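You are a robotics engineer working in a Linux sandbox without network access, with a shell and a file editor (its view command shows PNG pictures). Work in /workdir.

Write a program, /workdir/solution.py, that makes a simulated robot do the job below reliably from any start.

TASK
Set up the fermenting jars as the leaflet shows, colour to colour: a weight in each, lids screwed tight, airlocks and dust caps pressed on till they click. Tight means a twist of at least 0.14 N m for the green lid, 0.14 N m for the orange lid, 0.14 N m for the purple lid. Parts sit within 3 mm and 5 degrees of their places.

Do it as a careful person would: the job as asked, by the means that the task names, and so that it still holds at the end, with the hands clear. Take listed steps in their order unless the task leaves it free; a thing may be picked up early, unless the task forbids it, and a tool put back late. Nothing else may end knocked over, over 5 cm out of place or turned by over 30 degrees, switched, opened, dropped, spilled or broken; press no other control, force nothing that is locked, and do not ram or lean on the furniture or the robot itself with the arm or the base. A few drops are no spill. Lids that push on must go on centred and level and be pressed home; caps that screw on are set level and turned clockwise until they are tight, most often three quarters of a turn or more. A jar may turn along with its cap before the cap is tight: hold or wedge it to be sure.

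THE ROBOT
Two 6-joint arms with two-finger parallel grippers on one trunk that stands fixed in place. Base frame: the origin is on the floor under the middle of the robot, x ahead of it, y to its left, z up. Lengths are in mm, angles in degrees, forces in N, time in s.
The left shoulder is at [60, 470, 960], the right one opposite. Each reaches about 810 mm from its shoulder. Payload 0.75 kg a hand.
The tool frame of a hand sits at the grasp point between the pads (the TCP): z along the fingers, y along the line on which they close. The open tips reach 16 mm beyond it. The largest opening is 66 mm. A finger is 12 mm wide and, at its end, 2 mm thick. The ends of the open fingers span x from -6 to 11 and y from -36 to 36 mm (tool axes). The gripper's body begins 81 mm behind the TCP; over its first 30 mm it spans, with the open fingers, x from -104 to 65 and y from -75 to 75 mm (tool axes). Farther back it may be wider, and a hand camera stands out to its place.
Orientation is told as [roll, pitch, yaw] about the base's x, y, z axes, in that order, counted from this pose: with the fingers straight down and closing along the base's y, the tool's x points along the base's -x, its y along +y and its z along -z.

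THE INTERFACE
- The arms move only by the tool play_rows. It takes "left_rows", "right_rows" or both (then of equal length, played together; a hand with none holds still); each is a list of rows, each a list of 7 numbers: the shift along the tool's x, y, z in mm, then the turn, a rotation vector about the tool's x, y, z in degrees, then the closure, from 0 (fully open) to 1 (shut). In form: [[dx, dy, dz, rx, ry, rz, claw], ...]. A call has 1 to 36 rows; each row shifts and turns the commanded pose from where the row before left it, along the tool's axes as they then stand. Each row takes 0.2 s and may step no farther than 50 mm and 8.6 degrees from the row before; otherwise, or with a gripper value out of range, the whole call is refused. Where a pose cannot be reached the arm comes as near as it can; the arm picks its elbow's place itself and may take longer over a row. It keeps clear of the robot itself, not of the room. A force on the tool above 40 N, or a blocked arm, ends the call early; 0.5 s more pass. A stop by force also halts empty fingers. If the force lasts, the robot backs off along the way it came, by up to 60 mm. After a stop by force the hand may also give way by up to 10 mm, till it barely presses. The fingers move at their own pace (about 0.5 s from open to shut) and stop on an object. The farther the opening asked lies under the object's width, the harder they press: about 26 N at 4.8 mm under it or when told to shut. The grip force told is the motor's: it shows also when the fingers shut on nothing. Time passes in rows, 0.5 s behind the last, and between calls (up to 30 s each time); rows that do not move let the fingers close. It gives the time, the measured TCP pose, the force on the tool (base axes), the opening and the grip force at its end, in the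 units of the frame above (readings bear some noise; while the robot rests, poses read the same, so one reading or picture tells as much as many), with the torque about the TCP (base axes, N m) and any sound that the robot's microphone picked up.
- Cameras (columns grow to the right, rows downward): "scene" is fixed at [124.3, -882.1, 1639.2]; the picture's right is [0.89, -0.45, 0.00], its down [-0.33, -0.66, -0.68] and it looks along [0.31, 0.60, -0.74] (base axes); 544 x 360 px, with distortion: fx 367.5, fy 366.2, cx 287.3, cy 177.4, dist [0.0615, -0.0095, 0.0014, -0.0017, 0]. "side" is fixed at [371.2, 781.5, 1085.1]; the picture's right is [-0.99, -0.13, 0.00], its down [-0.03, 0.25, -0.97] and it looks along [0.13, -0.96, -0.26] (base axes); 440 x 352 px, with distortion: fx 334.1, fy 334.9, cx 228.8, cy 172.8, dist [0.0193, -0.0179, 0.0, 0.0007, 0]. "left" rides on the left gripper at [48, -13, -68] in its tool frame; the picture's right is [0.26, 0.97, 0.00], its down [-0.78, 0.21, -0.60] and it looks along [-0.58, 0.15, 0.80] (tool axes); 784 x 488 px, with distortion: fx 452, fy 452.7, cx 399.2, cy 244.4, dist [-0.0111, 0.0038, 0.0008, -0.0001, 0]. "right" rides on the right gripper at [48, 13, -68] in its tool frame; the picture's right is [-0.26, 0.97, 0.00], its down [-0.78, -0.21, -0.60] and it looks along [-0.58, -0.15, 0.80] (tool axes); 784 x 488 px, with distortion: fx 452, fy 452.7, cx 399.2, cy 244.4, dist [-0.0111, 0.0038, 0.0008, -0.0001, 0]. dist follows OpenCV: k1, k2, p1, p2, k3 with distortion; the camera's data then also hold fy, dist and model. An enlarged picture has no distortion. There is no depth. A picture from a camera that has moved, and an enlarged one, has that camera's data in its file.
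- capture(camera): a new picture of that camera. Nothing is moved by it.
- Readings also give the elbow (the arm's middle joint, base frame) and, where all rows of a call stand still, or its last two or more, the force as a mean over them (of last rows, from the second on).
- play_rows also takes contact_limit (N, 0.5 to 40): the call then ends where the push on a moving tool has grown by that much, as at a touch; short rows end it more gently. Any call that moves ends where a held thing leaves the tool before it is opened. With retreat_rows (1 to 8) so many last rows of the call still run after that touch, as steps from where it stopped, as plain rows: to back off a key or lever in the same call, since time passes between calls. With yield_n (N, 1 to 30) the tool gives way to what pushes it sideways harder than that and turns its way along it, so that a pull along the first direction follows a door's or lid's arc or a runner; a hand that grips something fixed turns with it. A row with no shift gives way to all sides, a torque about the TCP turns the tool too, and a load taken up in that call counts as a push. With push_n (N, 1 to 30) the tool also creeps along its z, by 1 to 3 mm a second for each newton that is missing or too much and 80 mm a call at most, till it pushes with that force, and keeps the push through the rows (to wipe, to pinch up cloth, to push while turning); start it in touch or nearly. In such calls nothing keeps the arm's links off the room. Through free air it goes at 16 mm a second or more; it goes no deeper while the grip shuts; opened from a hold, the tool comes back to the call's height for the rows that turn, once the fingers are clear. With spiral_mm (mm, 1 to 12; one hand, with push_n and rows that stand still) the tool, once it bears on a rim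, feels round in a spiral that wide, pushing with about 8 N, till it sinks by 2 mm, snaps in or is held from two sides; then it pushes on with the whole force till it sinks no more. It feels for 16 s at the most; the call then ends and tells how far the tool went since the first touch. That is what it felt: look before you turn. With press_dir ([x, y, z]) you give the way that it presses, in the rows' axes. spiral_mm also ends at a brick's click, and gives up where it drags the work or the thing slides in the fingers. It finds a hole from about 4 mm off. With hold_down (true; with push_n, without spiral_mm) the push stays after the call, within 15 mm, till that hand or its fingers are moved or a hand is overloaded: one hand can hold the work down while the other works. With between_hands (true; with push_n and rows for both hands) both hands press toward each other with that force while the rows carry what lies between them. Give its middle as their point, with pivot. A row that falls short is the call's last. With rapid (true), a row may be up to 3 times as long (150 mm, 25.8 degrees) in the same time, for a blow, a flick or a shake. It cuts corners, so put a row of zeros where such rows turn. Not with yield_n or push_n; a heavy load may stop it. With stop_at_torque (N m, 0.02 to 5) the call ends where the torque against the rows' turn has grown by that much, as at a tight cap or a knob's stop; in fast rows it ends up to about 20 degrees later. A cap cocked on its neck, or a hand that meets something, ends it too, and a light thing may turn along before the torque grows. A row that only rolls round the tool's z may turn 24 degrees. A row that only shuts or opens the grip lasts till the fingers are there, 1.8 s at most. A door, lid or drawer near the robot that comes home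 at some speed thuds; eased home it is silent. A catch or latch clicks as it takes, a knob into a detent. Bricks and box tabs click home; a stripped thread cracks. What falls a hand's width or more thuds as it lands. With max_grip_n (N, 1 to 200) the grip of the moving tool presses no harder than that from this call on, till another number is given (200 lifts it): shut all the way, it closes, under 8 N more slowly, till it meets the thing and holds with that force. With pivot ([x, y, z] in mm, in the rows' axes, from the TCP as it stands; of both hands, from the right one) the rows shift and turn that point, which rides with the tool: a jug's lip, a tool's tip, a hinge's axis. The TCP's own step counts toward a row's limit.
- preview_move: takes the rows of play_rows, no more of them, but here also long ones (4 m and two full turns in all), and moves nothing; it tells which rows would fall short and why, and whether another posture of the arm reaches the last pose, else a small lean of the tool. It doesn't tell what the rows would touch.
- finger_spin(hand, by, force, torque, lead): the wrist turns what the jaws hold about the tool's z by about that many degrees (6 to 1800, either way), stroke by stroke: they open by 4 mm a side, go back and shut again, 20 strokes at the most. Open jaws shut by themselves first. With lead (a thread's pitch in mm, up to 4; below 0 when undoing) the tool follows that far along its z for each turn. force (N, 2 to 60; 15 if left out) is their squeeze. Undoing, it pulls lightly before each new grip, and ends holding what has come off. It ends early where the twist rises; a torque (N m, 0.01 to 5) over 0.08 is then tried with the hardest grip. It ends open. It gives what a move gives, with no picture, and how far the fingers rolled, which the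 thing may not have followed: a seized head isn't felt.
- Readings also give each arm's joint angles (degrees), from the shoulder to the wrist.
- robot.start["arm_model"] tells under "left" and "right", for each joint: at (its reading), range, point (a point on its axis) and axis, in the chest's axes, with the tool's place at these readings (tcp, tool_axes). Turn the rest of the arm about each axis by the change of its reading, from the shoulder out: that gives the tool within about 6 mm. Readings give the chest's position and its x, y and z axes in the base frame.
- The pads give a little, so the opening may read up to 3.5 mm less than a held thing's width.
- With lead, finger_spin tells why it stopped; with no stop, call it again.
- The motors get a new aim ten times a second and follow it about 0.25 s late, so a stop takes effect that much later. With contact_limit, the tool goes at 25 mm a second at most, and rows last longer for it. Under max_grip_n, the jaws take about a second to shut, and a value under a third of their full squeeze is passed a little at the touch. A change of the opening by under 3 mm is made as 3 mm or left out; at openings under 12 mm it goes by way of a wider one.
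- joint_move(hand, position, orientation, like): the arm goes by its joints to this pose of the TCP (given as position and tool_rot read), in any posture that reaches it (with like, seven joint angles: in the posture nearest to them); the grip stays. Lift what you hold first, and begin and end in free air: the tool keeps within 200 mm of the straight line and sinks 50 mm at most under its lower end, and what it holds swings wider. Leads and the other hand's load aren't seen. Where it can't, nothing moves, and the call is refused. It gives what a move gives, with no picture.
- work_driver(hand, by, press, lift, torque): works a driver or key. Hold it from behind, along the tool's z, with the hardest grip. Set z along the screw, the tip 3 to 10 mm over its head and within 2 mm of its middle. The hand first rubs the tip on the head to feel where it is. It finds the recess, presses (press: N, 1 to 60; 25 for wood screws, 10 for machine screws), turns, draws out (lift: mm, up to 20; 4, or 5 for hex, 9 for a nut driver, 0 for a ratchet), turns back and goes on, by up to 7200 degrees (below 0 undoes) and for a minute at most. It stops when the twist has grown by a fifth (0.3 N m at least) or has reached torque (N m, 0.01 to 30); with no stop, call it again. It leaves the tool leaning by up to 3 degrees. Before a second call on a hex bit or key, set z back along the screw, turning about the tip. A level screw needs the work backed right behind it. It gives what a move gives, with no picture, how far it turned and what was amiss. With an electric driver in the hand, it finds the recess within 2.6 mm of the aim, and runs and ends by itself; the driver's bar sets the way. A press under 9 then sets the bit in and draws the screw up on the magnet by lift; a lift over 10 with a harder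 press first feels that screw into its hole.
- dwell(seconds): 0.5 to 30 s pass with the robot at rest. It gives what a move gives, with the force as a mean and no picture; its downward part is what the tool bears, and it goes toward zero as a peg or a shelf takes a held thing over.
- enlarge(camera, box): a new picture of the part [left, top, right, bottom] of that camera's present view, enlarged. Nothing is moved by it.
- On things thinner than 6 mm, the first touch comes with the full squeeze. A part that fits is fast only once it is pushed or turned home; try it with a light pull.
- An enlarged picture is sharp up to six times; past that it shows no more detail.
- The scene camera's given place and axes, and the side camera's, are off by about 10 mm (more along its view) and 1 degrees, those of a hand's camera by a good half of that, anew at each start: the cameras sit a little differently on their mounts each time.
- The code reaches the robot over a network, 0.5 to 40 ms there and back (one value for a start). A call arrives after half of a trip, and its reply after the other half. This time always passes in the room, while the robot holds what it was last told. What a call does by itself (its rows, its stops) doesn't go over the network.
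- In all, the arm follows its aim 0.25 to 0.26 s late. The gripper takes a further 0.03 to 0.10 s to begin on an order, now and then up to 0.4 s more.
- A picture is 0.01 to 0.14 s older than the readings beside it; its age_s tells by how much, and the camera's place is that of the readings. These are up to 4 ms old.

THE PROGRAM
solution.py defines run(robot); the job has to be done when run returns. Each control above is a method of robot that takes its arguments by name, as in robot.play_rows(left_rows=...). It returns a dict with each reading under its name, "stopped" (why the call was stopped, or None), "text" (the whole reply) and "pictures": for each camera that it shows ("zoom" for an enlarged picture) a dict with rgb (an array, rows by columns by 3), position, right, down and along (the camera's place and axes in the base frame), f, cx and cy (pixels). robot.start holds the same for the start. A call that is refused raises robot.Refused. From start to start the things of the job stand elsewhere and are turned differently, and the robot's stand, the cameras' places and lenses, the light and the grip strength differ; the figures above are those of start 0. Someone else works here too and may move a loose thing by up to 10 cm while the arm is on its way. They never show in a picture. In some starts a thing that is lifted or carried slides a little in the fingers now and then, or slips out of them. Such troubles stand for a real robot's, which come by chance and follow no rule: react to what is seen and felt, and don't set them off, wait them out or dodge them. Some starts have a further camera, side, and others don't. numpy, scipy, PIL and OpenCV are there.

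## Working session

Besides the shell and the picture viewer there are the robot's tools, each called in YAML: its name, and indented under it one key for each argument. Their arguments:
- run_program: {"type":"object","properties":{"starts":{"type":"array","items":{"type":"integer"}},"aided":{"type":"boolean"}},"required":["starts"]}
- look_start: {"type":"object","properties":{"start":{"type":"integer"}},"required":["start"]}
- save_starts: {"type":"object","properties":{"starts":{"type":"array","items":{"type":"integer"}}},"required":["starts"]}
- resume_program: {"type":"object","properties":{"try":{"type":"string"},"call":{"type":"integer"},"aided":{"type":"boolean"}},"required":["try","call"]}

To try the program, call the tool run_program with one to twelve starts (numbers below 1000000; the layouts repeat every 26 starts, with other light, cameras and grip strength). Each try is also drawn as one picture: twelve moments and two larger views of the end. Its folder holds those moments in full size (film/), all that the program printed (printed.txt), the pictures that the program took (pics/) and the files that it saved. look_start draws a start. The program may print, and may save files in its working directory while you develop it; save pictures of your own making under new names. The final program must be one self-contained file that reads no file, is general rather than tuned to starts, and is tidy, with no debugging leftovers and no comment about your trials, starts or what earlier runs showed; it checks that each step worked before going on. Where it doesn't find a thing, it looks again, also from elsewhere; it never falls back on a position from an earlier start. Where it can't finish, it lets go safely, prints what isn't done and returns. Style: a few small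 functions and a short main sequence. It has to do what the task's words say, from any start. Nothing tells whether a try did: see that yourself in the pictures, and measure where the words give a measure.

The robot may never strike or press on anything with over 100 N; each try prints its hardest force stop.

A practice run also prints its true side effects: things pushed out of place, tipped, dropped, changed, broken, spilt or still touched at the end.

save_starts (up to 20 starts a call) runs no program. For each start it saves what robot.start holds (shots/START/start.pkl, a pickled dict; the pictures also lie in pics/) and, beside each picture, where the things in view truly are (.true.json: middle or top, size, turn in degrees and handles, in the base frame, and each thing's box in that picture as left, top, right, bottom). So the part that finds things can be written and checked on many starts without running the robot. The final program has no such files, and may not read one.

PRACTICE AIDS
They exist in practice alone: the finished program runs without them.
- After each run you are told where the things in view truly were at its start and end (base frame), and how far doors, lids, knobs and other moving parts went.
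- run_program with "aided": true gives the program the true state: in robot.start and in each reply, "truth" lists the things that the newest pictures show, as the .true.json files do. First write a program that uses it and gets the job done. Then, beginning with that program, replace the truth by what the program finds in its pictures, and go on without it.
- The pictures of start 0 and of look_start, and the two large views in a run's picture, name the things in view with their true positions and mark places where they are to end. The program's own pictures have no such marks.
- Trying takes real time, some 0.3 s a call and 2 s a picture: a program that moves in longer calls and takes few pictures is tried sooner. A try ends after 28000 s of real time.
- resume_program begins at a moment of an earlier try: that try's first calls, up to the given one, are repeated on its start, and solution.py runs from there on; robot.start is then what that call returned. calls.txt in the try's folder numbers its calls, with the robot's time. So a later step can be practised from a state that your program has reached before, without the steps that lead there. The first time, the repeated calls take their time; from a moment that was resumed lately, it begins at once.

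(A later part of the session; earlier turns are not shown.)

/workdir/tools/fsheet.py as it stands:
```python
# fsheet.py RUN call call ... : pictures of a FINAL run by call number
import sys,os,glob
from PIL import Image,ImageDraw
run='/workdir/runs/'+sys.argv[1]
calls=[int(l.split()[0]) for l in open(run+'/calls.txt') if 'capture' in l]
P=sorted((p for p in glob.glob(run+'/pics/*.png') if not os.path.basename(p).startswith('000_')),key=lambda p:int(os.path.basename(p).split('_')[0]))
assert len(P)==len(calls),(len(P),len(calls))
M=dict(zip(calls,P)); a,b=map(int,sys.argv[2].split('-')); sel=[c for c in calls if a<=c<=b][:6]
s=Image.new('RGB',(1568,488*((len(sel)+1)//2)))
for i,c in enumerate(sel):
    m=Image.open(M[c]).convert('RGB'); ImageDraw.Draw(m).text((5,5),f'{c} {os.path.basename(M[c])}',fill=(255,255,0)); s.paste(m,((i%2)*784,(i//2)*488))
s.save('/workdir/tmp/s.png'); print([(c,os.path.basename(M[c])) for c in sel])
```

```bash
cd /workdir && ls && cmp solution.py bak/final_043.py && echo same && grep -n "tilt" src/f_steps.py | head -40
```

```text
__pycache__
bak
build.sh
dev
mk.sh
pics
runs
shots
solution.py
src
start0
tmp
tools
same
23:def hand_on(kind, foot, azimuth, tilt):
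25:    higher, nearer = (kind is AIRLOCK) * np.clip([tilt - 40, (tilt - 61) / 3], 0, [22, 3])
26:    axes = attitude(azimuth, tilt)
44:def best_hold(arm, kind, foot, tilt, blocks):
47:    for turn in sorted(range(-60, 61, 10) if tilt > 15 else range(-160, 161, 20), key=abs):
49:            pose = hand_on(kind, foot, arm.bearing(foot) + turn, tilt)
56:def plan(bench, part, goal, tilts, onto=None):
63:        for rank, tilt in enumerate(tilts):
65:                (first, take), (second, put) = (best_hold(arm, part.kind, foot, tilt, blocks) for foot, blocks in ends)
73:    return plan(bench, part, part.seat, part.kind.tilts, part.target)
84:        best_hold(arm, kind, foot, tilt, blocks)[0] > 3 and best_hold(arm, kind, seat, tilt, [])[0] > 3
85:        for arm in bench.arms_for(kind) for tilt in kind.tilts)
103:def middle_hold(arm, place, tilt, blocks):
104:    """The roomiest hold around the middle of a jar at this place, with the hand so tilted from its axis; or None."""
105:    holds = [place @ hand_on(replace(JAR, grip_z=60), np.zeros(3), azimuth, tilt) for azimuth in range(0, 360, 6)]
114:    takes = [(arm, sign * tilt, middle_hold(arm, jar.pose, sign * tilt, blocks))
115:             for tilt, sign, arm in product((45, 55, 35, 65, 80, 95, 110, 125, 140), (1, -1), bench.arms)]
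116:    takes = [(arm, tilt, take) for arm, tilt, take in takes if take is not None]
117:    goals = [(upright(spot), arm, tilt, take)
118:             for spot in free_spots(bench, jar, JAR.radius)[:120:4] for arm, tilt, take in takes if abs(tilt) < 70]
119:    goals += [(lying(spot, arm.bearing(spot) + turn), arm, tilt, take)
120:              for spot in free_spots(bench, jar, JAR.height / 2)[::4] for arm, tilt, take in takes
122:    ways = (Way(arm, take, middle_hold(arm, goal, tilt, blocks)) for goal, arm, tilt, take in goals)
128:    for (point, azimuth, width), arm, tilt in product(HOLDER_HOLDS, bench.arms_for(HOLDER), HOLDER.tilts):
129:        hold = hand_on(HOLDER, np.array(point), azimuth, tilt)
336:    for arm, tilt in product(bench.arms_for(HOLDER), (45, 50, 40, 55, 36)):
337:        axes = attitude(azimuth_of(ahead), tilt)
```

```bash
cd /workdir && cat src/f_steps.py
```

```text
# ---------------------------------------------------------------- planning

WORK_PLACE = upright([368, -80, TABLE], -90)   # of the holder: both arms reach all its wells there
PAD = np.array([0, 0, 10.0])                   # the middle of the pads in the tool frame
CARRY_HEIGHT = 58                              # of the holder: it clears the small parts even if it slides
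ANY_TILT = (0, 15, 30, 40)
AMPLE = 11                                     # spare room beyond which more is no better
HOLDER_HOLDS = [((0, -39.3, 0), 180, 16), ((47.5, 0, 0), 90, 33),   # place, azimuth and width
                ((-47.5, 0, 0), 90, 33), ((0, 39.3, 0), 180, 16)]


@dataclass
class Way:
    """How a thing gets somewhere: the arm, its poses for taking it and for setting it, and a score."""
    arm: Arm
    take: np.ndarray
    put: np.ndarray
    score: float = 0.0


def hand_on(kind, foot, azimuth, tilt):
    """The tool pose for holding a thing; an airlock barely in reach is held higher up, nearer the fingertips."""
    higher, nearer = (kind is AIRLOCK) * np.clip([tilt - 40, (tilt - 61) / 3], 0, [22, 3])
    axes = attitude(azimuth, tilt)
    return frame(foot + UP * (kind.grip_z + higher) - axes @ (PAD + UP * nearer), axes)


def standoff(kind, pose):
    """The pose from which the hand goes straight along its fingers to hold a thing."""
    return backed(pose, min((kind.height - kind.grip_z + 22) / -pose[2, 2], 66))


def spare_room(arm, kind, pose, blocks):
    """What a hand that goes to this pose and lifts from there has to spare, to the blocks and in its joints."""
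    q, before = arm.joints(pose), standoff(kind, pose)
    if q is None or arm.joints(raised(pose, 45), reach=600) is None or arm.joints(before, reach=596) is None:
        return -np.inf
    joint_room = min((70 - q[1]) * 8, q[2] - 27, (140 - abs(q[3])) / 3, q[4] - 11)
    return min(clearance([pose, (pose + before) / 2, before], kind.opening, blocks) - 5, joint_room, AMPLE)


def best_hold(arm, kind, foot, tilt, blocks):
    """The score and the pose of the roomiest hold on a thing that stands at foot."""
    best = (-np.inf, None)
    for turn in sorted(range(-60, 61, 10) if tilt > 15 else range(-160, 161, 20), key=abs):
        if AMPLE - abs(turn) / 30 > best[0]:
            pose = hand_on(kind, foot, arm.bearing(foot) + turn, tilt)
            room = spare_room(arm, kind, pose, blocks)
            if room > 0 and room - abs(turn) / 30 > best[0]:
                best = (room - abs(turn) / 30, pose)
    return best


def plan(bench, part, goal, tilts, onto=None):
    """The best way to bring the part's foot to the goal, or None."""
    if part.fallen:
        return None
    ends = (part.at, bench.blocks(part, part.on, *part.bears)), (goal, bench.blocks(part, onto, *part.bears))
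    for arm in bench.arms_for(part.kind):
        best = Way(arm, None, None, -np.inf)
        for rank, tilt in enumerate(tilts):
            if AMPLE - rank > best.score:
                (first, take), (second, put) = (best_hold(arm, part.kind, foot, tilt, blocks) for foot, blocks in ends)
                best = max(best, Way(arm, take, put, min(first, second) - rank), key=lambda way: way.score)
        if best.take is not None:
            return best
    return None


def plan_fitting(bench, part):
    return plan(bench, part, part.seat, part.kind.tilts, part.target)


def usable(bench, part, foot):
    """Whether a part at foot leaves the work place free and can be taken in its turn, with the jars standing there."""
    kind = part.kind
    holder = Block(WORK_PLACE, HOLDER_HALF, 0, TABLE + HOLDER.height)
    jars = Block(WORK_PLACE, (WELL_PITCH, 0), JAR.radius, max(kind.home_z + kind.height, JAR.home_z + JAR.height))
    later = [footprint(other) for other in bench.parts if other.kind.home_z > kind.home_z]
    blocks, seat = bench.fixtures + [holder, jars] + later, part.seat_at(WORK_PLACE)
    return holder.distance(foot) > kind.radius + 12 and any(
        best_hold(arm, kind, foot, tilt, blocks)[0] > 3 and best_hold(arm, kind, seat, tilt, [])[0] > 3
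        for arm in bench.arms_for(kind) for tilt in kind.tilts)


def free_spots(bench, part, radius):
    """The spots on the table with so much room around them, the nearest to the part first."""
    spots = np.array([(x, y, TABLE) for x, y in product(range(320, 621, 20), range(-510, 331, 20))])
    spots = spots[np.min([block.distance(spots) for block in bench.blocks(part)], 0) > radius + 25]
    return sorted(spots, key=lambda spot: norm(spot - part.at))


def plan_parking(bench, part, away_from=()):
    """A way to the nearest free spot from which the part can be fitted, or None."""
    spots = (spot for spot in free_spots(bench, part, part.kind.radius)
             if all(block.distance(spot) > 140 for block in away_from))
    ways = (plan(bench, part, spot, ANY_TILT) for spot in spots if usable(bench, part, spot))
    return next(filter(None, islice(ways, 20)), None)


def middle_hold(arm, place, tilt, blocks):
    """The roomiest hold around the middle of a jar at this place, with the hand so tilted from its axis; or None."""
    holds = [place @ hand_on(replace(JAR, grip_z=60), np.zeros(3), azimuth, tilt) for azimuth in range(0, 360, 6)]
    rooms = [(spare_room(arm, JAR, hold, blocks) * (1 - abs(hold[2, 1])), hold) for hold in holds if hold[2, 2] < -0.3]
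    rooms.sort(key=lambda room: -room[0])
    return next((hold for room, hold in rooms if room > 0 and arm.ascent(arm.joints(hold), TABLE + 220)), None)


def plan_righting(bench, jar):
    """A way to stand a fallen jar up or, failing that, to lay it down with its mouth toward the arm."""
    blocks = bench.blocks(jar) + [replace(TABLE_TOP, top=TABLE - 4)]
    takes = [(arm, sign * tilt, middle_hold(arm, jar.pose, sign * tilt, blocks))
             for tilt, sign, arm in product((45, 55, 35, 65, 80, 95, 110, 125, 140), (1, -1), bench.arms)]
    takes = [(arm, tilt, take) for arm, tilt, take in takes if take is not None]
    goals = [(upright(spot), arm, tilt, take)
             for spot in free_spots(bench, jar, JAR.radius)[:120:4] for arm, tilt, take in takes if abs(tilt) < 70]
    goals += [(lying(spot, arm.bearing(spot) + turn), arm, tilt, take)
              for spot in free_spots(bench, jar, JAR.height / 2)[::4] for arm, tilt, take in takes
              for turn in (180, 140, 220)]
    ways = (Way(arm, take, middle_hold(arm, goal, tilt, blocks)) for goal, arm, tilt, take in goals)
    return next((way for way in ways if way.put is not None), None)


def plan_carrying(bench, holder, goal):
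    """A way to carry the holder by the wood around its middle well."""
    for (point, azimuth, width), arm, tilt in product(HOLDER_HOLDS, bench.arms_for(HOLDER), HOLDER.tilts):
        hold = hand_on(HOLDER, np.array(point), azimuth, tilt)
        ends = [place @ hold for place in (holder.pose, goal)]
        HOLDER.width, HOLDER.opening = width, width + 18
        if all(spare_room(arm, HOLDER, pose, bench.blocks(holder)) > 3
               and arm.joints(raised(pose, CARRY_HEIGHT)) is not None
               for pose in ends):
            return Way(arm, *ends)
    return None


# ---------------------------------------------------------------- handling

IN_HAND = np.array([3, 0.5, 3, 0.5, 1, 1e-3])
SEATED = np.array([5, 5, 3, 1, 1, 1e-3])
SNUG = 0.2    # N m as read, with the wrist's friction: a lid that resists so much may be at its stop
TIGHT = 0.2   # N m net of that friction: the twist asked for and a margin


def check_grip(arm):
    if abs(arm.gap - arm.held.kind.width) > 4.5:
        raise Trouble(f"the {arm.held} has slipped in the fingers")


def reachable(arm, poses):
    """The first of the poses that the arm can take."""
    for pose in poses:
        if arm.joints(pose) is not None:
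            return pose
    raise Trouble(f"the {arm.side} arm doesn't reach")


def clear_of(arm, kind, pose):
    """The standoff, or as much of it as the arm reaches."""
    return reachable(arm, np.linspace(standoff(kind, pose), pose, 9)[:5])


def grasp(bench, arm, thing, pose, roll=None):
    """Goes to a thing along the fingers and closes them on it."""
    before = clear_of(arm, thing.kind, pose)
    if roll is not None or norm(difference(arm.pose, before)) > 8 or abs(arm.gap - thing.kind.opening) > 3:
        arm.opening = thing.kind.opening
        bench.go(arm, arm.joints(before, roll))
    arm.settle(before, pose[:3, 1:2].T, within=1.5)
    arm.move(pose, step=8)
    arm.settle(pose, np.eye(3), within=2.5)
    if norm((arm.pose - pose)[:3, 3]) > 6:
        raise Trouble(f"the fingers are held up on their way to the {thing}")
    arm.grip(0)
    if abs(arm.gap - thing.kind.width) > 4.5:
        arm.grip(thing.kind.opening)
        raise Trouble(f"the fingers don't hold the {thing} as they should")
    arm.held, arm.took, thing.origin = thing, pose, replace(thing)
    if thing.kind is HOLDER and bench.holder_place is None:
        bench.holder_place = thing.pose
    across = arm.pose[:3, 1]
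    centred = upright(thing.at + across * (across @ (arm.pose[:3, 3] - thing.at)), azimuth_of(across) - 90)
    thing.put(thing.pose if thing.kind is HOLDER or thing.fallen else centred, arm)


def make_room(bench, thing, planner, *arguments):
    """Parks the thing's neighbours, the nearest first, till the planner finds a way to take it; gives that way."""
    place = footprint(thing)
    for part in sorted(bench.parts, key=lambda part: place.distance(part.at) - part.kind.height / 2):
        near = part.on is None and part is not thing and place.distance(part.at) < 110
        if near and plan_parking(bench, part, [place]):
            park(bench, part, [place])
            way = planner(bench, thing, *arguments)
            if way:
                return way
    raise Trouble(f"there is no way to take the {thing}")


def get_hold(bench, thing, planner, *arguments):
    """Looks where the thing is now and grasps it in the way that the planner gives."""
    for _ in range(4):
        way = planner(bench, thing, *arguments) or make_room(bench, thing, planner, *arguments)
        before = thing.pose
        way.arm.opening = thing.kind.opening
        bench.locate(way.arm, thing, standoff(thing.kind, way.take))
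        way.take = thing.pose @ inv(before) @ way.take
        if norm(difference(thing.pose, before)) < 5 and way.arm.joints(way.take) is not None:
            grasp(bench, way.arm, thing, way.take)
            return way
    raise Trouble(f"the {thing} isn't seen at one place")


def take(bench, thing, planner, *arguments):
    """Gets hold of the thing and lifts it; gives the way that was planned for it."""
    way = get_hold(bench, thing, planner, *arguments)
    way.arm.load = thing.kind.weight
    way.arm.move(reachable(way.arm, [raised(way.take, by) for by in (40, 30)]), step=8)
    check_grip(way.arm)
    return way


def holding(arm, pose, foot, headroom):
    """The tool pose, turned about as the given one, at which the held thing stands at foot, as upright as can be."""
    lean = np.degrees(np.cross((pose @ arm.held.local)[:3, 2], UP))
    turns = [rot(lean * part) @ pose[:3, :3] for part in (1, 0.7, 0.4, 0)]
    above = [frame(foot + UP * headroom - axes @ arm.held.local[:3, 3], axes) for axes in turns]
    return raised(reachable(arm, above), -headroom)


def measure_held(arm):
    """Corrects from a picture how the thing lies in the fingers, where it may have slid down."""
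    thing = arm.held
    slides = np.arange(0, thing.kind.height - thing.kind.grip_z + 8, 4)
    match = View(arm).best_fit(thing, np.outer(slides, -UP), IN_HAND)
    if match.quality > GOOD:
        thing.put(match.pose, arm)
    check_grip(arm)


def lower(bench, arm, pose, foot, travel):
    """Lowers the held thing into its seat at foot, trying round about if it catches; gives the tool pose there."""
    thing = arm.held
    bench.go(arm, arm.joints(reachable(arm, [raised(pose, travel + by) for by in (18, 14, 10)])))
    for n in range(15):
        if n % 5 == 0:
            measure_held(arm)
            pose = holding(arm, pose, foot, travel + 12)
        aim = shifted(pose, rot(UP * 137.5 * n)[0] * min(n, 1.3 + n / 7))
        arm.move(raised(aim, travel + 4), step=8)
        arm.settle(raised(aim, travel + 4))
        arm.move(raised(aim, max(travel - 9, 0)), step=4)
        if thing.at[2] - foot[2] < max(travel - 5, 4):
            pose, arm.load = frame([*arm.pose[:2, 3], pose[2, 3]], pose[:3, :3]), 0
            arm.move(pose, step=5, force=-UP)
            check_grip(arm)
            return pose
        arm.move(raised(aim, travel + 6), step=8)
    raise Trouble(f"the {thing} doesn't go in")


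def press(arm, pose):
    """Presses the held part, harder and harder, till it clicks."""
    for force in (6, 11, 16, 22, 27, 32):
        if "snap" not in arm.heard:
            arm.move(raised(pose, max(0, arm.pose[2, 3] - pose[2, 3] - 2)), force=-force * UP)
    if "snap" not in arm.heard:
        raise Trouble(f"the {arm.held} didn't click")


def let_be(arm, on):
    """Notes that the held thing has come to rest on another or on the table."""
    thing, arm.held, arm.load = arm.held, None, 0
    if thing.fallen:
        thing.put(lying(apply(thing.pose, UP * JAR.height / 2), yaw_of(thing.pose @ inv(ON_ITS_SIDE))), None)
    else:
        thing.put(upright([*thing.at[:2], thing.kind.home_z if on else thing.kind.rest_z], yaw_of(thing.pose)), on)


def release(arm, on):
    """Takes the push off, lets the held thing go where it stands and draws the hand back."""
    thing, arm.load = arm.held, 0
    arm.follow([arm.q], rest=1)
    let_be(arm, on)
    arm.grip(thing.kind.opening)
    if thing.kind is LID and on:   # rolling frees a fingertip that is caught on its rim
        arm.follow(swing(arm.q, np.r_[arm.q[:5], arm.q[5] - np.copysign(18, arm.q[5])]))
    arm.move(clear_of(arm, thing.kind, arm.pose), step=12)


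def stroke(bench, arm, lid, height):
    """Turns the lid, which is so far from home, by most of a turn or till it is tight; tells whether it is.

    Pressing down keeps the jar from turning along. The fingers bear a hard press only briefly before they slide.
    """
    def joints(rise, roll):
        pose = reachable(arm, [hand_on(LID, np.r_[lid.seat[:2], LID.home_z + rise], 0, 0)])
        return np.r_[arm.joints(pose)[:5], min(roll, 165)]

    start, snug, tight = joints(height, -165), False, False
    grasp(bench, arm, lid, arm.tool(start), start)
    while not tight and arm.q[5] < 155 and height > -4:
        arm.follow([joints(height - 0.3, arm.q[5] + (0 if snug else 30))], force=-(20 if snug else 12) * UP)
        tight = snug and arm.wring(TIGHT)
        snug, height = arm.twist > SNUG, apply(arm.pose, PAD)[2] - LID.grip_z - LID.home_z
    release(arm, lid.target)
    return tight


def screw(bench, lid):
    if not any(stroke(bench, bench.arms[1], lid, height) for height in (7, 4, 2, 2, 2)):
        raise Trouble(f"the {lid} doesn't get tight")


def shove(arm, poses):
    """Pushes through the poses, making up for the arm's give with more force."""
    force = np.zeros(3)
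    for pose in poses:
        arm.move(pose, force=force)
        levers = arm.jacobian(arm.q)[:2]
        give = levers / np.degrees(STIFFNESS) @ levers.T * 1000   # mm per N
        force[:2] += 0.5 * np.linalg.solve(give, (pose - arm.pose)[:2, 3])
        force *= 20 / max(norm(force), 20)
    arm.follow([arm.q])


def push(bench, way, turn):
    """Pushes the holder along one of its axes with the tips of the open fingers, turning it evenly as it goes.

    It goes as far as an arm reaches, and tells whether that was any way at all.
    """
    holder, ahead, options = bench.holder, way / norm(way), []
    places = [holder.pose @ upright(rot(UP * turn * part / 2) @ way * part, turn * part)
              for part in np.linspace(0, 1, int(norm(way) / 12) + 2)]
    for arm, tilt in product(bench.arms_for(HOLDER), (45, 50, 40, 55, 36)):
        axes = attitude(azimuth_of(ahead), tilt)
        hand = frame(UP * 29 - ahead * (np.abs(ahead[:2]) @ HOLDER_HALF + 13), axes)
        before = holder.pose @ shifted(hand, -8 * ahead)
        free = lambda pose: arm.joints(pose, reach=597) is not None and clearance([pose], WIDEST, bench.fixtures) > 0
        options.append((arm, list(takewhile(free, [raised(before, 30), before, *(place @ hand for place in places)]))))
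    arm, poses = max(options, key=lambda option: len(option[1]))
    if len(poses) < 4:
        return False
    arm.opening = WIDEST
    bench.go(arm, arm.joints(poses[0]))
    arm.move(poses[1], step=8)
    shove(arm, poses[2:])
    holder.put(places[len(poses) - 3], None)
    arm.move(backed(arm.pose, 25), step=12)
    return True


# ---------------------------------------------------------------- the steps of the job

def park(bench, part, away_from=()):
    way = take(bench, part, plan_parking, away_from)
    lower(bench, way.arm, way.put, np.r_[apply(way.put, PAD)[:2], TABLE], 0)
    release(way.arm, None)


def stand_up(bench, jar):
    way = take(bench, jar, plan_righting)
    bench.go(way.arm, way.arm.joints(raised(way.put, 25)))
    way.arm.move(way.put, step=5)
    release(way.arm, None)
    bench.locate(way.arm, jar, way.arm.pose)


def clear_work_place(bench):
    """Parks the parts that are in the way, till a fresh look finds none."""
    def in_the_way(part):
        return not part.seated and norm(part.at - WORK_PLACE[:3, 3]) < 320 and not usable(bench, part, part.at)

    for _ in range(3):
        for part in filter(in_the_way, bench.parts):
            park(bench, part)
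        bench.review(WORK_PLACE[:3, 3])
        if not any(map(in_the_way, bench.parts)):
            return
    raise Trouble("the work place doesn't get clear")


def carry_holder(bench, goal):
    holder = bench.holder
    arm = take(bench, holder, plan_carrying, goal).arm
    start, end = (raised(place, CARRY_HEIGHT) for place in (holder.origin.pose, goal))
    detours = [nudged(start, difference(end, start) * part - [0, aside, 0, 0, 0, 0])
               for aside in range(0, 121, 20) for part in (0.5, 0.3, 0.15)]
    routes = [[place @ inv(holder.local) for place in (start, via, end)] for via in detours]
    swept = lambda route: [nudged(a, difference(b, a) * part)
                           for a, b in zip(route, route[1:]) for part in np.linspace(0, 1, 9)]
    room = lambda route: min(clearance(swept(route), arm.gap, bench.blocks(holder), holder), 15)
    for pose in max(routes, key=room):
        arm.move(pose, step=12)
        check_grip(arm)
    pose = goal @ inv(holder.local)
    arm.move(pose, step=6)
    arm.settle(raised(pose, arm.pose[2, 3] - pose[2, 3]), within=3)   # having slid, it comes down early
    release(arm, None)
    bench.locate(arm, holder, arm.pose)
    if holder.perched or norm(holder.at - goal[:3, 3]) > 12:
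        raise Trouble("the holder doesn't stand where it was set down")


def drag_holder(bench, goal):
    """Draws the loaded holder over the table by its middle jar, allowing for the jar's play."""
    holder, jar = bench.holder, bench.parts[1]
    way = get_hold(bench, jar, plan, jar.at, (55, 60, 50, 45, 40), holder)
    arm, shift = way.arm, (goal - holder.pose)[:3, 3] * (1, 1, 0)
    play = shift / norm(shift) * 9
    try:
        shove(arm, [shifted(way.take, (shift + play) * part)
                    for part in [*np.linspace(0, 1, int(norm(shift) / 12) + 3)[1:], 1, 1]])
        arm.move(shifted(arm.pose, -play))
    finally:
        holder.put(shifted(holder.pose, (arm.pose - way.take)[:3, 3] * (1, 1, 0)), None)
        release(arm, holder)
    bench.locate(arm, holder)


def bring_holder(bench):
    clear_work_place(bench)
    (drag_holder if bench.holder.bears else carry_holder)(bench, WORK_PLACE)


def astray(bench):
    """Whether the holder has been moved off the work place and offers a hold to bring it back."""
    return norm(bench.holder.at - WORK_PLACE[:3, 3]) > 14 and (bench.parts[1].done or not bench.holder.bears)


def set_in_place(bench, part):
    """Takes the part, lowers it into its seat and presses it home if it is one that clicks."""
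    if plan_fitting(bench, part) is None:
        park(bench, part)
    way = plan_fitting(bench, part)
    if way is None:
        raise Trouble(f"there is no way to fit the {part}")
    way.arm.opening = WIDEST
    bench.locate(way.arm, part.target, standoff(part.kind, way.put))
    if astray(bench):
        raise Trouble("the holder has been moved")
    way = take(bench, part, plan_fitting)
    way.arm.heard = ""
    pose = lower(bench, way.arm, way.put, part.seat, part.kind.travel)
    try:
        if part.kind in (AIRLOCK, CAP):
            press(way.arm, pose)
    finally:
        release(way.arm, part.target)


def centre(bench, weight):
    """Draws a weight that lies to one side to the middle of its jar, going by pictures that show them both."""
    miss, extra = lambda: (weight.seat - weight.at) * (1, 1, 0), np.zeros(3)
    for tries in range(10):
        view = bench.locate(bench.busy, weight, bench.busy.pose, SEATED)
        bench.measure(view, weight.target)
        bench.measure(view, weight, SEATED)
        way = norm(miss()) > 0.7 + 0.1 * tries and plan_fitting(bench, weight)
        if not way:
            return
        extra += 0.25 * miss()   # makes up for friction in such a short move
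        grasp(bench, way.arm, weight, way.take)
        way.arm.move(shifted(way.arm.pose, miss() + extra))
        release(way.arm, weight.target)


def fit_one(bench, kind):
    """Fits the next part of this kind that can be got at, and checks that it is seated."""
    if astray(bench):
        bring_holder(bench)
    left = [part for part in bench.parts if part.kind is kind and not part.done]
    part = next((part for part in left if part.seated or plan_fitting(bench, part)), left[0])
    if not (part.seated and kind is LID):
        set_in_place(bench, part)
    if kind is LID:
        screw(bench, part)
    if kind in (JAR, WEIGHT, LID):
        bench.locate(bench.busy, part, bench.busy.pose, sigma=SEATED)
        if part.at[2] > max(part.seat[2], kind.home_z) + 3.5 or norm((part.at - part.seat)[:2]) > 6:
            raise Trouble(f"the {part} isn't seated")
    if kind is WEIGHT:
        centre(bench, part)
    part.done = True


def slide_back(bench):
    """Pushes the holder back to its place: first lengthwise, then ahead in stages."""
    for _ in range(8):
        bench.locate(bench.busy or bench.arms[1], bench.holder)
        rest = inv(bench.holder.pose) @ bench.holder_place
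        ahead, turn = rest[1, 3], yaw_of(rest)
        aside = rest[0, 3] + ahead * np.tan(np.radians(turn / 2))
        stage = ahead / max(1, np.ceil(ahead / 100))
        if abs(aside) > 18 and push(bench, np.array([aside, 0, 0]), 0):
            continue
        if ahead < 12:
            break
        if not push(bench, np.array([0, stage, 0]), np.clip(turn * stage / ahead, -stage / 6, stage / 6)):
            if ahead < 100:
                break
            drag_holder(bench, bench.holder.pose @ frame([0, 30, 0]))   # there is no room behind it
    if norm(bench.holder.at - bench.holder_place[:3, 3]) > 40:
        raise Trouble("the holder is not back in its place")


def put_back(bench, arm):
    """Puts the held thing where it was taken, or else straight down."""
    origin = arm.held.origin
    try:
        if origin.fallen or origin.kind is HOLDER:
            bench.go(arm, arm.joints(raised(arm.took, 25)))
            arm.move(arm.took, step=5)
        else:
            lower(bench, arm, arm.took, origin.at, 15)
    except Trouble:
        arm.load, height = 0, np.inf
        while arm.gap > 4 and arm.pose[2, 3] < height - 3:
            height = arm.pose[2, 3]
            arm.move(raised(arm.pose, -7), step=4)
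    release(arm, origin.on)


def free_hand(bench):
    """Gets the working arm clear and in step again, with empty fingers."""
    arm = bench.busy or bench.arms[0]
    thing = arm.held
    if thing and arm.gap < 4:
        let_be(arm, None)
        arm.opening = WIDEST
    elif thing and thing.kind is LID and thing.origin.seated:
        release(arm, thing.target)
    with suppress(Trouble):
        arm.rise(60)
    arm.jump(arm.q)
    if arm.held:
        put_back(bench, arm)


def recover(bench):
    """Frees the hand, looks at what is around it and rights a holder or a jar that has fallen."""
    point, holder = (bench.busy or bench.arms[0]).pose[:3, 3], bench.holder
    free_hand(bench)
    if holder.origin and not holder.bears:
        bench.locate(bench.arms[1], holder, spots=FROM_AFAR)
        if holder.perched:
            carry_holder(bench, bench.holder_place)
    bench.review(point)
    for jar, _ in product(bench.parts, range(3)):
        if jar.fallen:
            stand_up(bench, jar)


def attempt(bench, step, *arguments):
    """Does a step, starting it afresh a few times if it goes wrong."""
    for tries in range(6):
        try:
            if tries:
                recover(bench)
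            return step(bench, *arguments)
        except Trouble as trouble:
            print(f"{step.__name__}: {trouble}")
    raise Trouble(f"{step.__name__} keeps going wrong")
```

```bash
cd /workdir && python3 tools/fsheet.py 043_start219 356-441; sed -n 350,445p runs/043_start219/calls.txt | cut -c1-150 | head -100
```

```text
[(356, '398_right.png'), (359, '401_right.png'), (365, '407_right.png'), (385, '428_right.png'), (403, '447_right.png'), (427, '472_right.png')]
350 637.2 s play_rows
351 639.0 s play_rows
352 640.9 s play_rows
353 640.9 s capture
354 647.0 s play_rows
355 647.8 s joint_move
356 647.8 s capture
357 653.2 s play_rows
358 654.0 s joint_move
359 654.0 s capture
360 656.4 s play_rows
361 657.8 s play_rows
362 660.3 s play_rows
363 666.1 s play_rows
364 666.9 s joint_move
365 666.9 s capture
366 668.5 s play_rows
367 670.4 s play_rows
368 671.5 s play_rows
369 672.6 s play_rows
370 674.6 s play_rows
371 675.9 s play_rows
372 677.0 s play_rows
373 678.2 s play_rows
374 679.3 s play_rows
375 681.2 s play_rows
376 682.6 s play_rows
377 683.7 s play_rows
378 684.8 s play_rows
379 686.8 s play_rows
380 688.1 s play_rows
381 689.2 s play_rows
382 690.4 s play_rows
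383 692.3 s play_rows
384 693.6 s play_rows
385 693.6 s capture
386 695.0 s play_rows
387 696.9 s play_rows
388 698.3 s play_rows
389 699.4 s play_rows
390 701.3 s play_rows
391 702.7 s play_rows
392 703.8 s play_rows
393 705.7 s play_rows
394 706.9 s play_rows
395 708.0 s play_rows
396 709.1 s play_rows
397 711.0 s play_rows
398 712.4 s play_rows
399 713.5 s play_rows
400 714.6 s play_rows
401 716.6 s play_rows
402 717.9 s play_rows
403 717.9 s capture
404 719.2 s play_rows
405 721.0 s play_rows
406 722.3 s play_rows
407 723.4 s play_rows
408 725.4 s play_rows
409 726.7 s play_rows
410 727.8 s play_rows
411 729.8 s play_rows
412 730.9 s play_rows
413 732.0 s play_rows
414 733.1 s play_rows
415 735.1 s play_rows
416 736.4 s play_rows
417 737.5 s play_rows
418 738.6 s play_rows
419 739.8 s play_rows
420 740.9 s play_rows
421 742.8 s play_rows
422 744.2 s play_rows
423 746.1 s play_rows
424 746.9 s joint_move
425 751.5 s play_rows
426 752.2 s joint_move
427 752.2 s capture
428 753.8 s play_rows
429 755.7 s play_rows
430 757.0 s play_rows
431 758.0 s play_rows
432 759.1 s play_rows
433 761.0 s play_rows
434 766.5 s play_rows
435 767.2 s joint_move
436 767.2 s capture
437 769.9 s play_rows
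438 770.6 s joint_move
439 772.9 s play_rows
440 773.6 s joint_move
441 773.7 s capture
442 775.7 s play_rows
443 776.5 s joint_move
444 776.5 s capture
445 779.9 s play_rows
```

View /workdir/tmp/s.png

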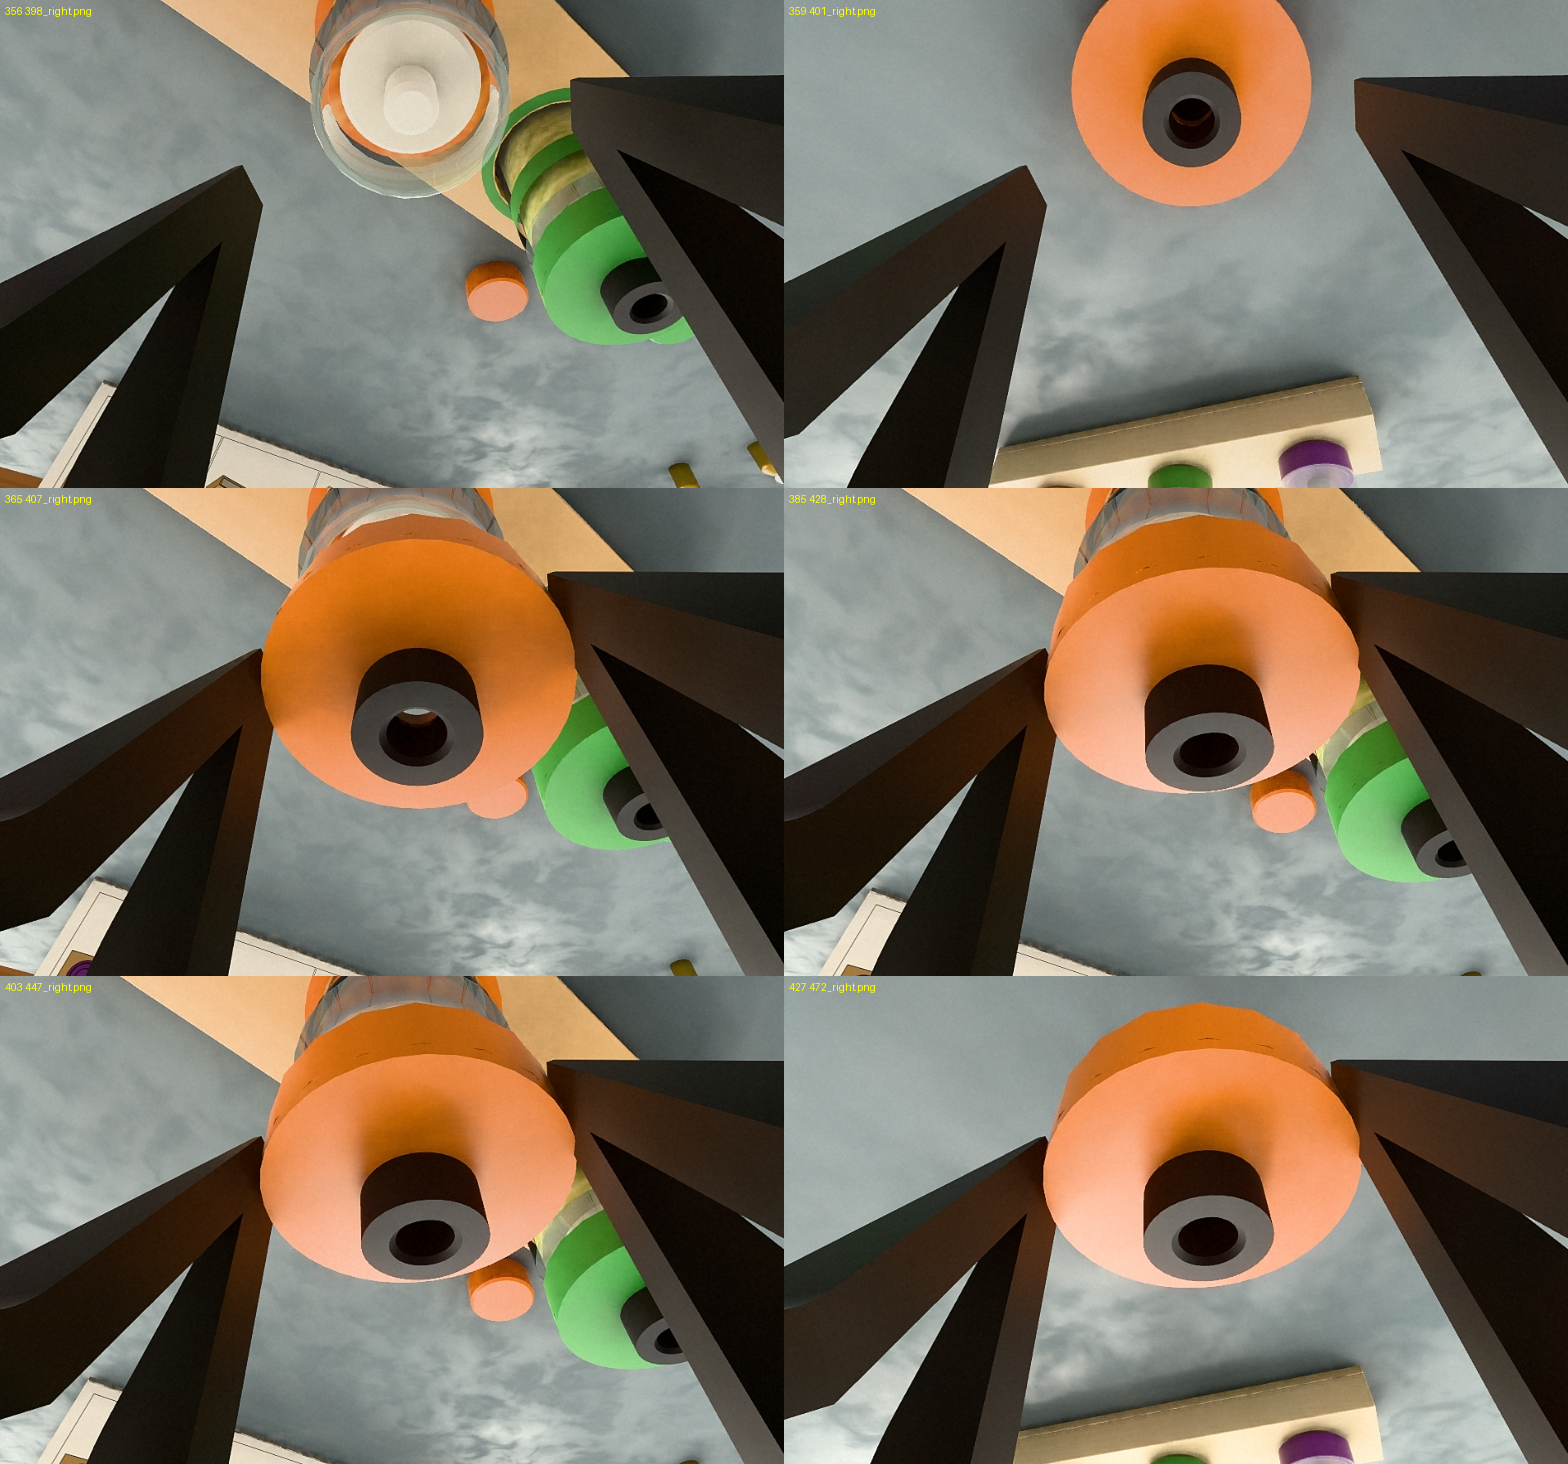

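```bash
cd /workdir && cat tools/fin.py | head -80; cat src/c_things.py | head -120; ls runs/043_start219 | head; cat runs/043_start219/printed.txt
```

```text
# offline replay of the pictures of a FINAL run: b, pic = final_bench(run); pic(call) -> View
import os,sys,json; os.environ['SRC']='a_geometry b_arm c_things d_vision e_bench f_steps'
exec(open('/workdir/tools/offl.py').read())
START=pickle.load(open('/workdir/shots/0/start.pkl','rb'))
def campose(d): return frame(d['position'],Rotation.from_matrix(np.array([d['right'],d['down'],d['along']]).T).as_matrix())
def final_bench(run):
    run='/workdir/runs/'+run; b=Bench(types.SimpleNamespace(start=START)); NOM={a.side:inv(a.pose)@campose(START['pictures'][a.side]) for a in b.arms}
    calls=[int(l.split()[0]) for l in open(run+'/calls.txt') if 'capture' in l]
    P=sorted((p for p in glob.glob(run+'/pics/*.png') if not os.path.basename(p).startswith('000_')),key=lambda p:int(os.path.basename(p).split('_')[0])); M=dict(zip(calls,P))
    def pic(call,gap=66):
        p=M[call]; arm=b.arms['right' in p]; d=json.load(open(p[:-4]+'.json')); arm.optics={**arm.optics,**{k:d[k] for k in ('f','fy','cx','cy','dist')}}
        e=arm.errors; arm.errors=np.zeros(18); J=JOINT_RANGE.copy(); JOINT_RANGE[0]-=30; JOINT_RANGE[1]+=30
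        arm.q=arm.joints(campose(d)@inv(NOM[arm.side]),reach=606); JOINT_RANGE[:]=J; arm.errors=e; arm.gap=gap
        rgb=cv2.imread(p)[...,::-1].copy(); v=View(arm,rgb); v.raw=rgb; return v
    calibrate(b.arms,sorted([b.holder,*b.parts],key=lambda t:t.kind is WEIGHT),[pic(c) for c in calls[:16]])
    return b,pic,calls

# ---------------------------------------------------------------- the things and their outlines
#
# An outline is an array with a row for each point on a visible edge: the point, the edge's
# tangent, the direction out of the surface, the mix of red, green and blue that drops in that
# direction, and the edge's role.

COLOURS = ("green", "orange", "purple")   # in the order of the holder's wells
HUES = {"green": (62, 160), "orange": (4, 44), "purple": (245, 345)}
TINT = {"green": (-0.5, 1, -0.5), "orange": (0.6, 0, -0.6), "purple": (0.5, -1, 0.5), "white": (0.6, 0.2, -0.1)}
RINGS = {**TINT, "orange": (1.5, -1.95, 0.45)}   # against the holder's wood
LIGHT, BLUE, WOOD = np.full(3, 1 / 3), np.array([0, 0, 1]), (1, 0, -1)
FAINT, PLAIN, PAINTED = 0, 1, 2   # may not show; must show; must show, with the thing's colour inside
WELL_PITCH, HOLDER_HALF = 95.0, np.array([150, 47.5])


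def edges(points, *columns):
    vectors = [np.broadcast_to(column, points.shape) for column in columns[:3]]
    return np.column_stack([points, *vectors, np.full(len(points), columns[3])])


def arc(eye, radius, z, part, signal, role=PLAIN, count=20, centre=(0, 0)):
    """The near or far part of a level circle as seen from the eye, or all of it."""
    toward = eye[:2] - centre
    half = np.arccos(min(radius / norm(toward), 1))
    low, high = {"near": (0.12 - half, half - 0.12), "far": (half + 0.12, 2 * np.pi - half - 0.12),
                 "all": (0, 2 * np.pi)}[part]
    count = max(0, int(count * (high - low) / np.pi))
    angles = np.arctan2(toward[1], toward[0]) + low + (high - low) * (np.arange(count) + 0.5) / max(count, 1)
    out = np.column_stack([np.cos(angles), np.sin(angles), 0 * angles])
    return edges(out * radius + [*centre, z], out[:, [1, 0, 2]] * [-1, 1, 0], out, signal, role)


def straight(a, b, out, signal, role=PLAIN, count=12):
    return edges(np.linspace(a, b, 2 * count + 1)[1::2], np.subtract(b, a), out, signal, role)


def flanks(eye, radius, low, high, signal, role=PLAIN, count=3):
    """The two side lines of an upright cylinder."""
    count *= bool(norm(eye[:2]) > 1.3 * radius)
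    angles = np.arctan2(eye[1], eye[0]) + np.arccos(min(radius / norm(eye[:2]), 1)) * np.array([-1, 1])
    outs = np.column_stack([np.cos(angles), np.sin(angles), 0 * angles])
    return np.vstack([straight(out * radius + UP * low, out * radius + UP * high, out, signal, role, count)
                      for out in outs])


def drum(eye, thing, radius, low, high, signal, role, count=20, chamfer=0.0):
    """A solid cylinder. Off the table it is seen at flat angles, at which its top may glare."""
    steep = eye[2] - high > norm(eye[:2])
    top = (radius, high - chamfer) if steep else (radius - chamfer, high)
    return np.vstack([arc(eye, *top, "far", signal, FAINT if thing.on and not steep else role, count),
                      arc(eye, radius, low, "near", signal, role, count),
                      flanks(eye, radius, low, high - chamfer, signal, role, count // 7)])


def hidden(points, eye, centre, radius, low, high):
    """Which points an upright cylinder hides from the eye."""
    ray = eye - points
    rise = np.where(np.abs(ray[:, 2]) < 1e-6, 1e-6, ray[:, 2])
    enter, leave = np.sort([(low - points[:, 2]) / rise, (high - points[:, 2]) / rise], axis=0).clip(0, 1)
    nearest = np.clip(((centre - points[:, :2]) * ray[:, :2]).sum(1) / norm(ray[:, :2]) ** 2, enter, leave)
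    return (leave > enter) & (norm(points[:, :2] + nearest[:, None] * ray[:, :2] - centre) < radius)


def holder_outline(eye, thing):
    parts = [arc(eye, 37.3, 30, "all", RINGS[colour], FAINT if colour == "orange" else PLAIN, 14,
                 (WELL_PITCH * (n - 1), 0))
             for n, colour in enumerate(COLOURS)]
    for axis, side in product((0, 1), (-1, 1)):
        out, along = np.eye(3)[axis] * side, np.eye(3)[1 - axis] * (HOLDER_HALF[1 - axis] - 3)
        middle = out * HOLDER_HALF[axis] + UP * (30 if eye @ out < HOLDER_HALF[axis] else 0)
        parts.append(straight(middle - along, middle + along, out, WOOD, PLAIN if middle[2] else FAINT, 8 + 12 * axis))
    outline = np.vstack(parts)
    for jar in thing.bears:
        outline = outline[~hidden(outline[:, :3], eye, jar.local[:2, 3], 32, 6, 120)]
    return outline


def jar_outline(eye, thing):
    colour = thing.colour
    if thing.seated and eye[2] - 110 > 0.7 * norm(eye[:2]):   # from above, go by the glass rim
        return np.vstack([arc(eye, 26, 110, "all", BLUE, PLAIN), arc(eye, 23, 110, "near", (1, 0, -1), PLAIN)])
    food = {"green": (0.3, 0.7, -1), "orange": TINT["orange"], "purple": (1, -1, 0)}[colour]
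    band = np.array({"green": (-1, 0.8, 0), "orange": TINT["orange"], "purple": (-0.3, -0.5, 1)}[colour])
    ends = [arc(eye, 26.6, 4.6, "near" if eye[2] > 4.6 else "far", food, PLAIN, 14),
            arc(eye, 26.6, 82, "far" if eye[2] > 82 else "near", food,
                PLAIN if norm(eye) < 300 or thing.fallen else FAINT, 14)]
    parts = [flanks(eye, 26.6, 5, 42, food, PLAIN, 5), *ends, flanks(eye, 30.2, 55.8, 70, band, PAINTED, 4)]
    if thing.fallen:
        parts.append(flanks(eye, 26, 97, 108, BLUE, FAINT))
    else:
        parts.append(arc(eye, 26.6, 82, "near", (0, 0.3, 0.5), FAINT, 14))
    if colour != "orange":
        parts += [arc(eye, 30.2, 55.8, "near", band * np.sign(eye[2] - 55.8), PLAIN if thing.fallen else PAINTED),
                  arc(eye, 30.2, 70, "near", -band * np.sign(eye[2] - 70))]
    return np.vstack([part[part[:, 2] > 30 * thing.seated] for part in parts])


def weight_outline(eye, thing):
    signal = BLUE if thing.on else TINT["white"]
    disc = arc(eye, 21.2, 6, "far", signal, PLAIN if thing.on else PAINTED)
    if not thing.seated:
        disc = np.vstack([disc, arc(eye, 21.2, 0.5, "near", signal, PLAIN if thing.on else FAINT),
                          arc(eye, 21.2, 6, "near", BLUE, FAINT)])
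    knob = arc(eye, 5.5, 26, "near", LIGHT, PLAIN if isinstance(thing.on, Arm) else FAINT, 12)
    return np.vstack([disc[~hidden(disc[:, :3], eye, 0, 9, 7, 28)], knob])


def lid_outline(eye, thing):
    tint = np.array(TINT[thing.colour])
    rim = np.vstack([drum(eye, thing, 30, 0, 16.2, tint, PAINTED), arc(eye, 30, 16.2, "near", 0.7 * LIGHT, FAINT)])
    return np.vstack([rim[~hidden(rim[:, :3], eye, 0, 13, 16, 29.5)],
                      drum(eye, thing, 11.3, 16.2, 28, -tint, PLAIN, 14)])


def airlock_outline(eye, thing):
    tint = np.array((1, -1, 0) if thing.colour == "orange" else TINT[thing.colour])
    parts = [arc(eye, 15.7, 25.3, "near", -tint, PLAIN, 16), arc(eye, 15.7, 25.3, "far", tint, FAINT, 10),
             arc(eye, 15.5, 72, "all", LIGHT, FAINT, 10), arc(eye, 13, 72, "all", -LIGHT, FAINT, 10)]
    if not thing.seated:
calls.txt
film
film.png
pics
printed.txt
solution.py
fit_one: the orange lid doesn't go in
```

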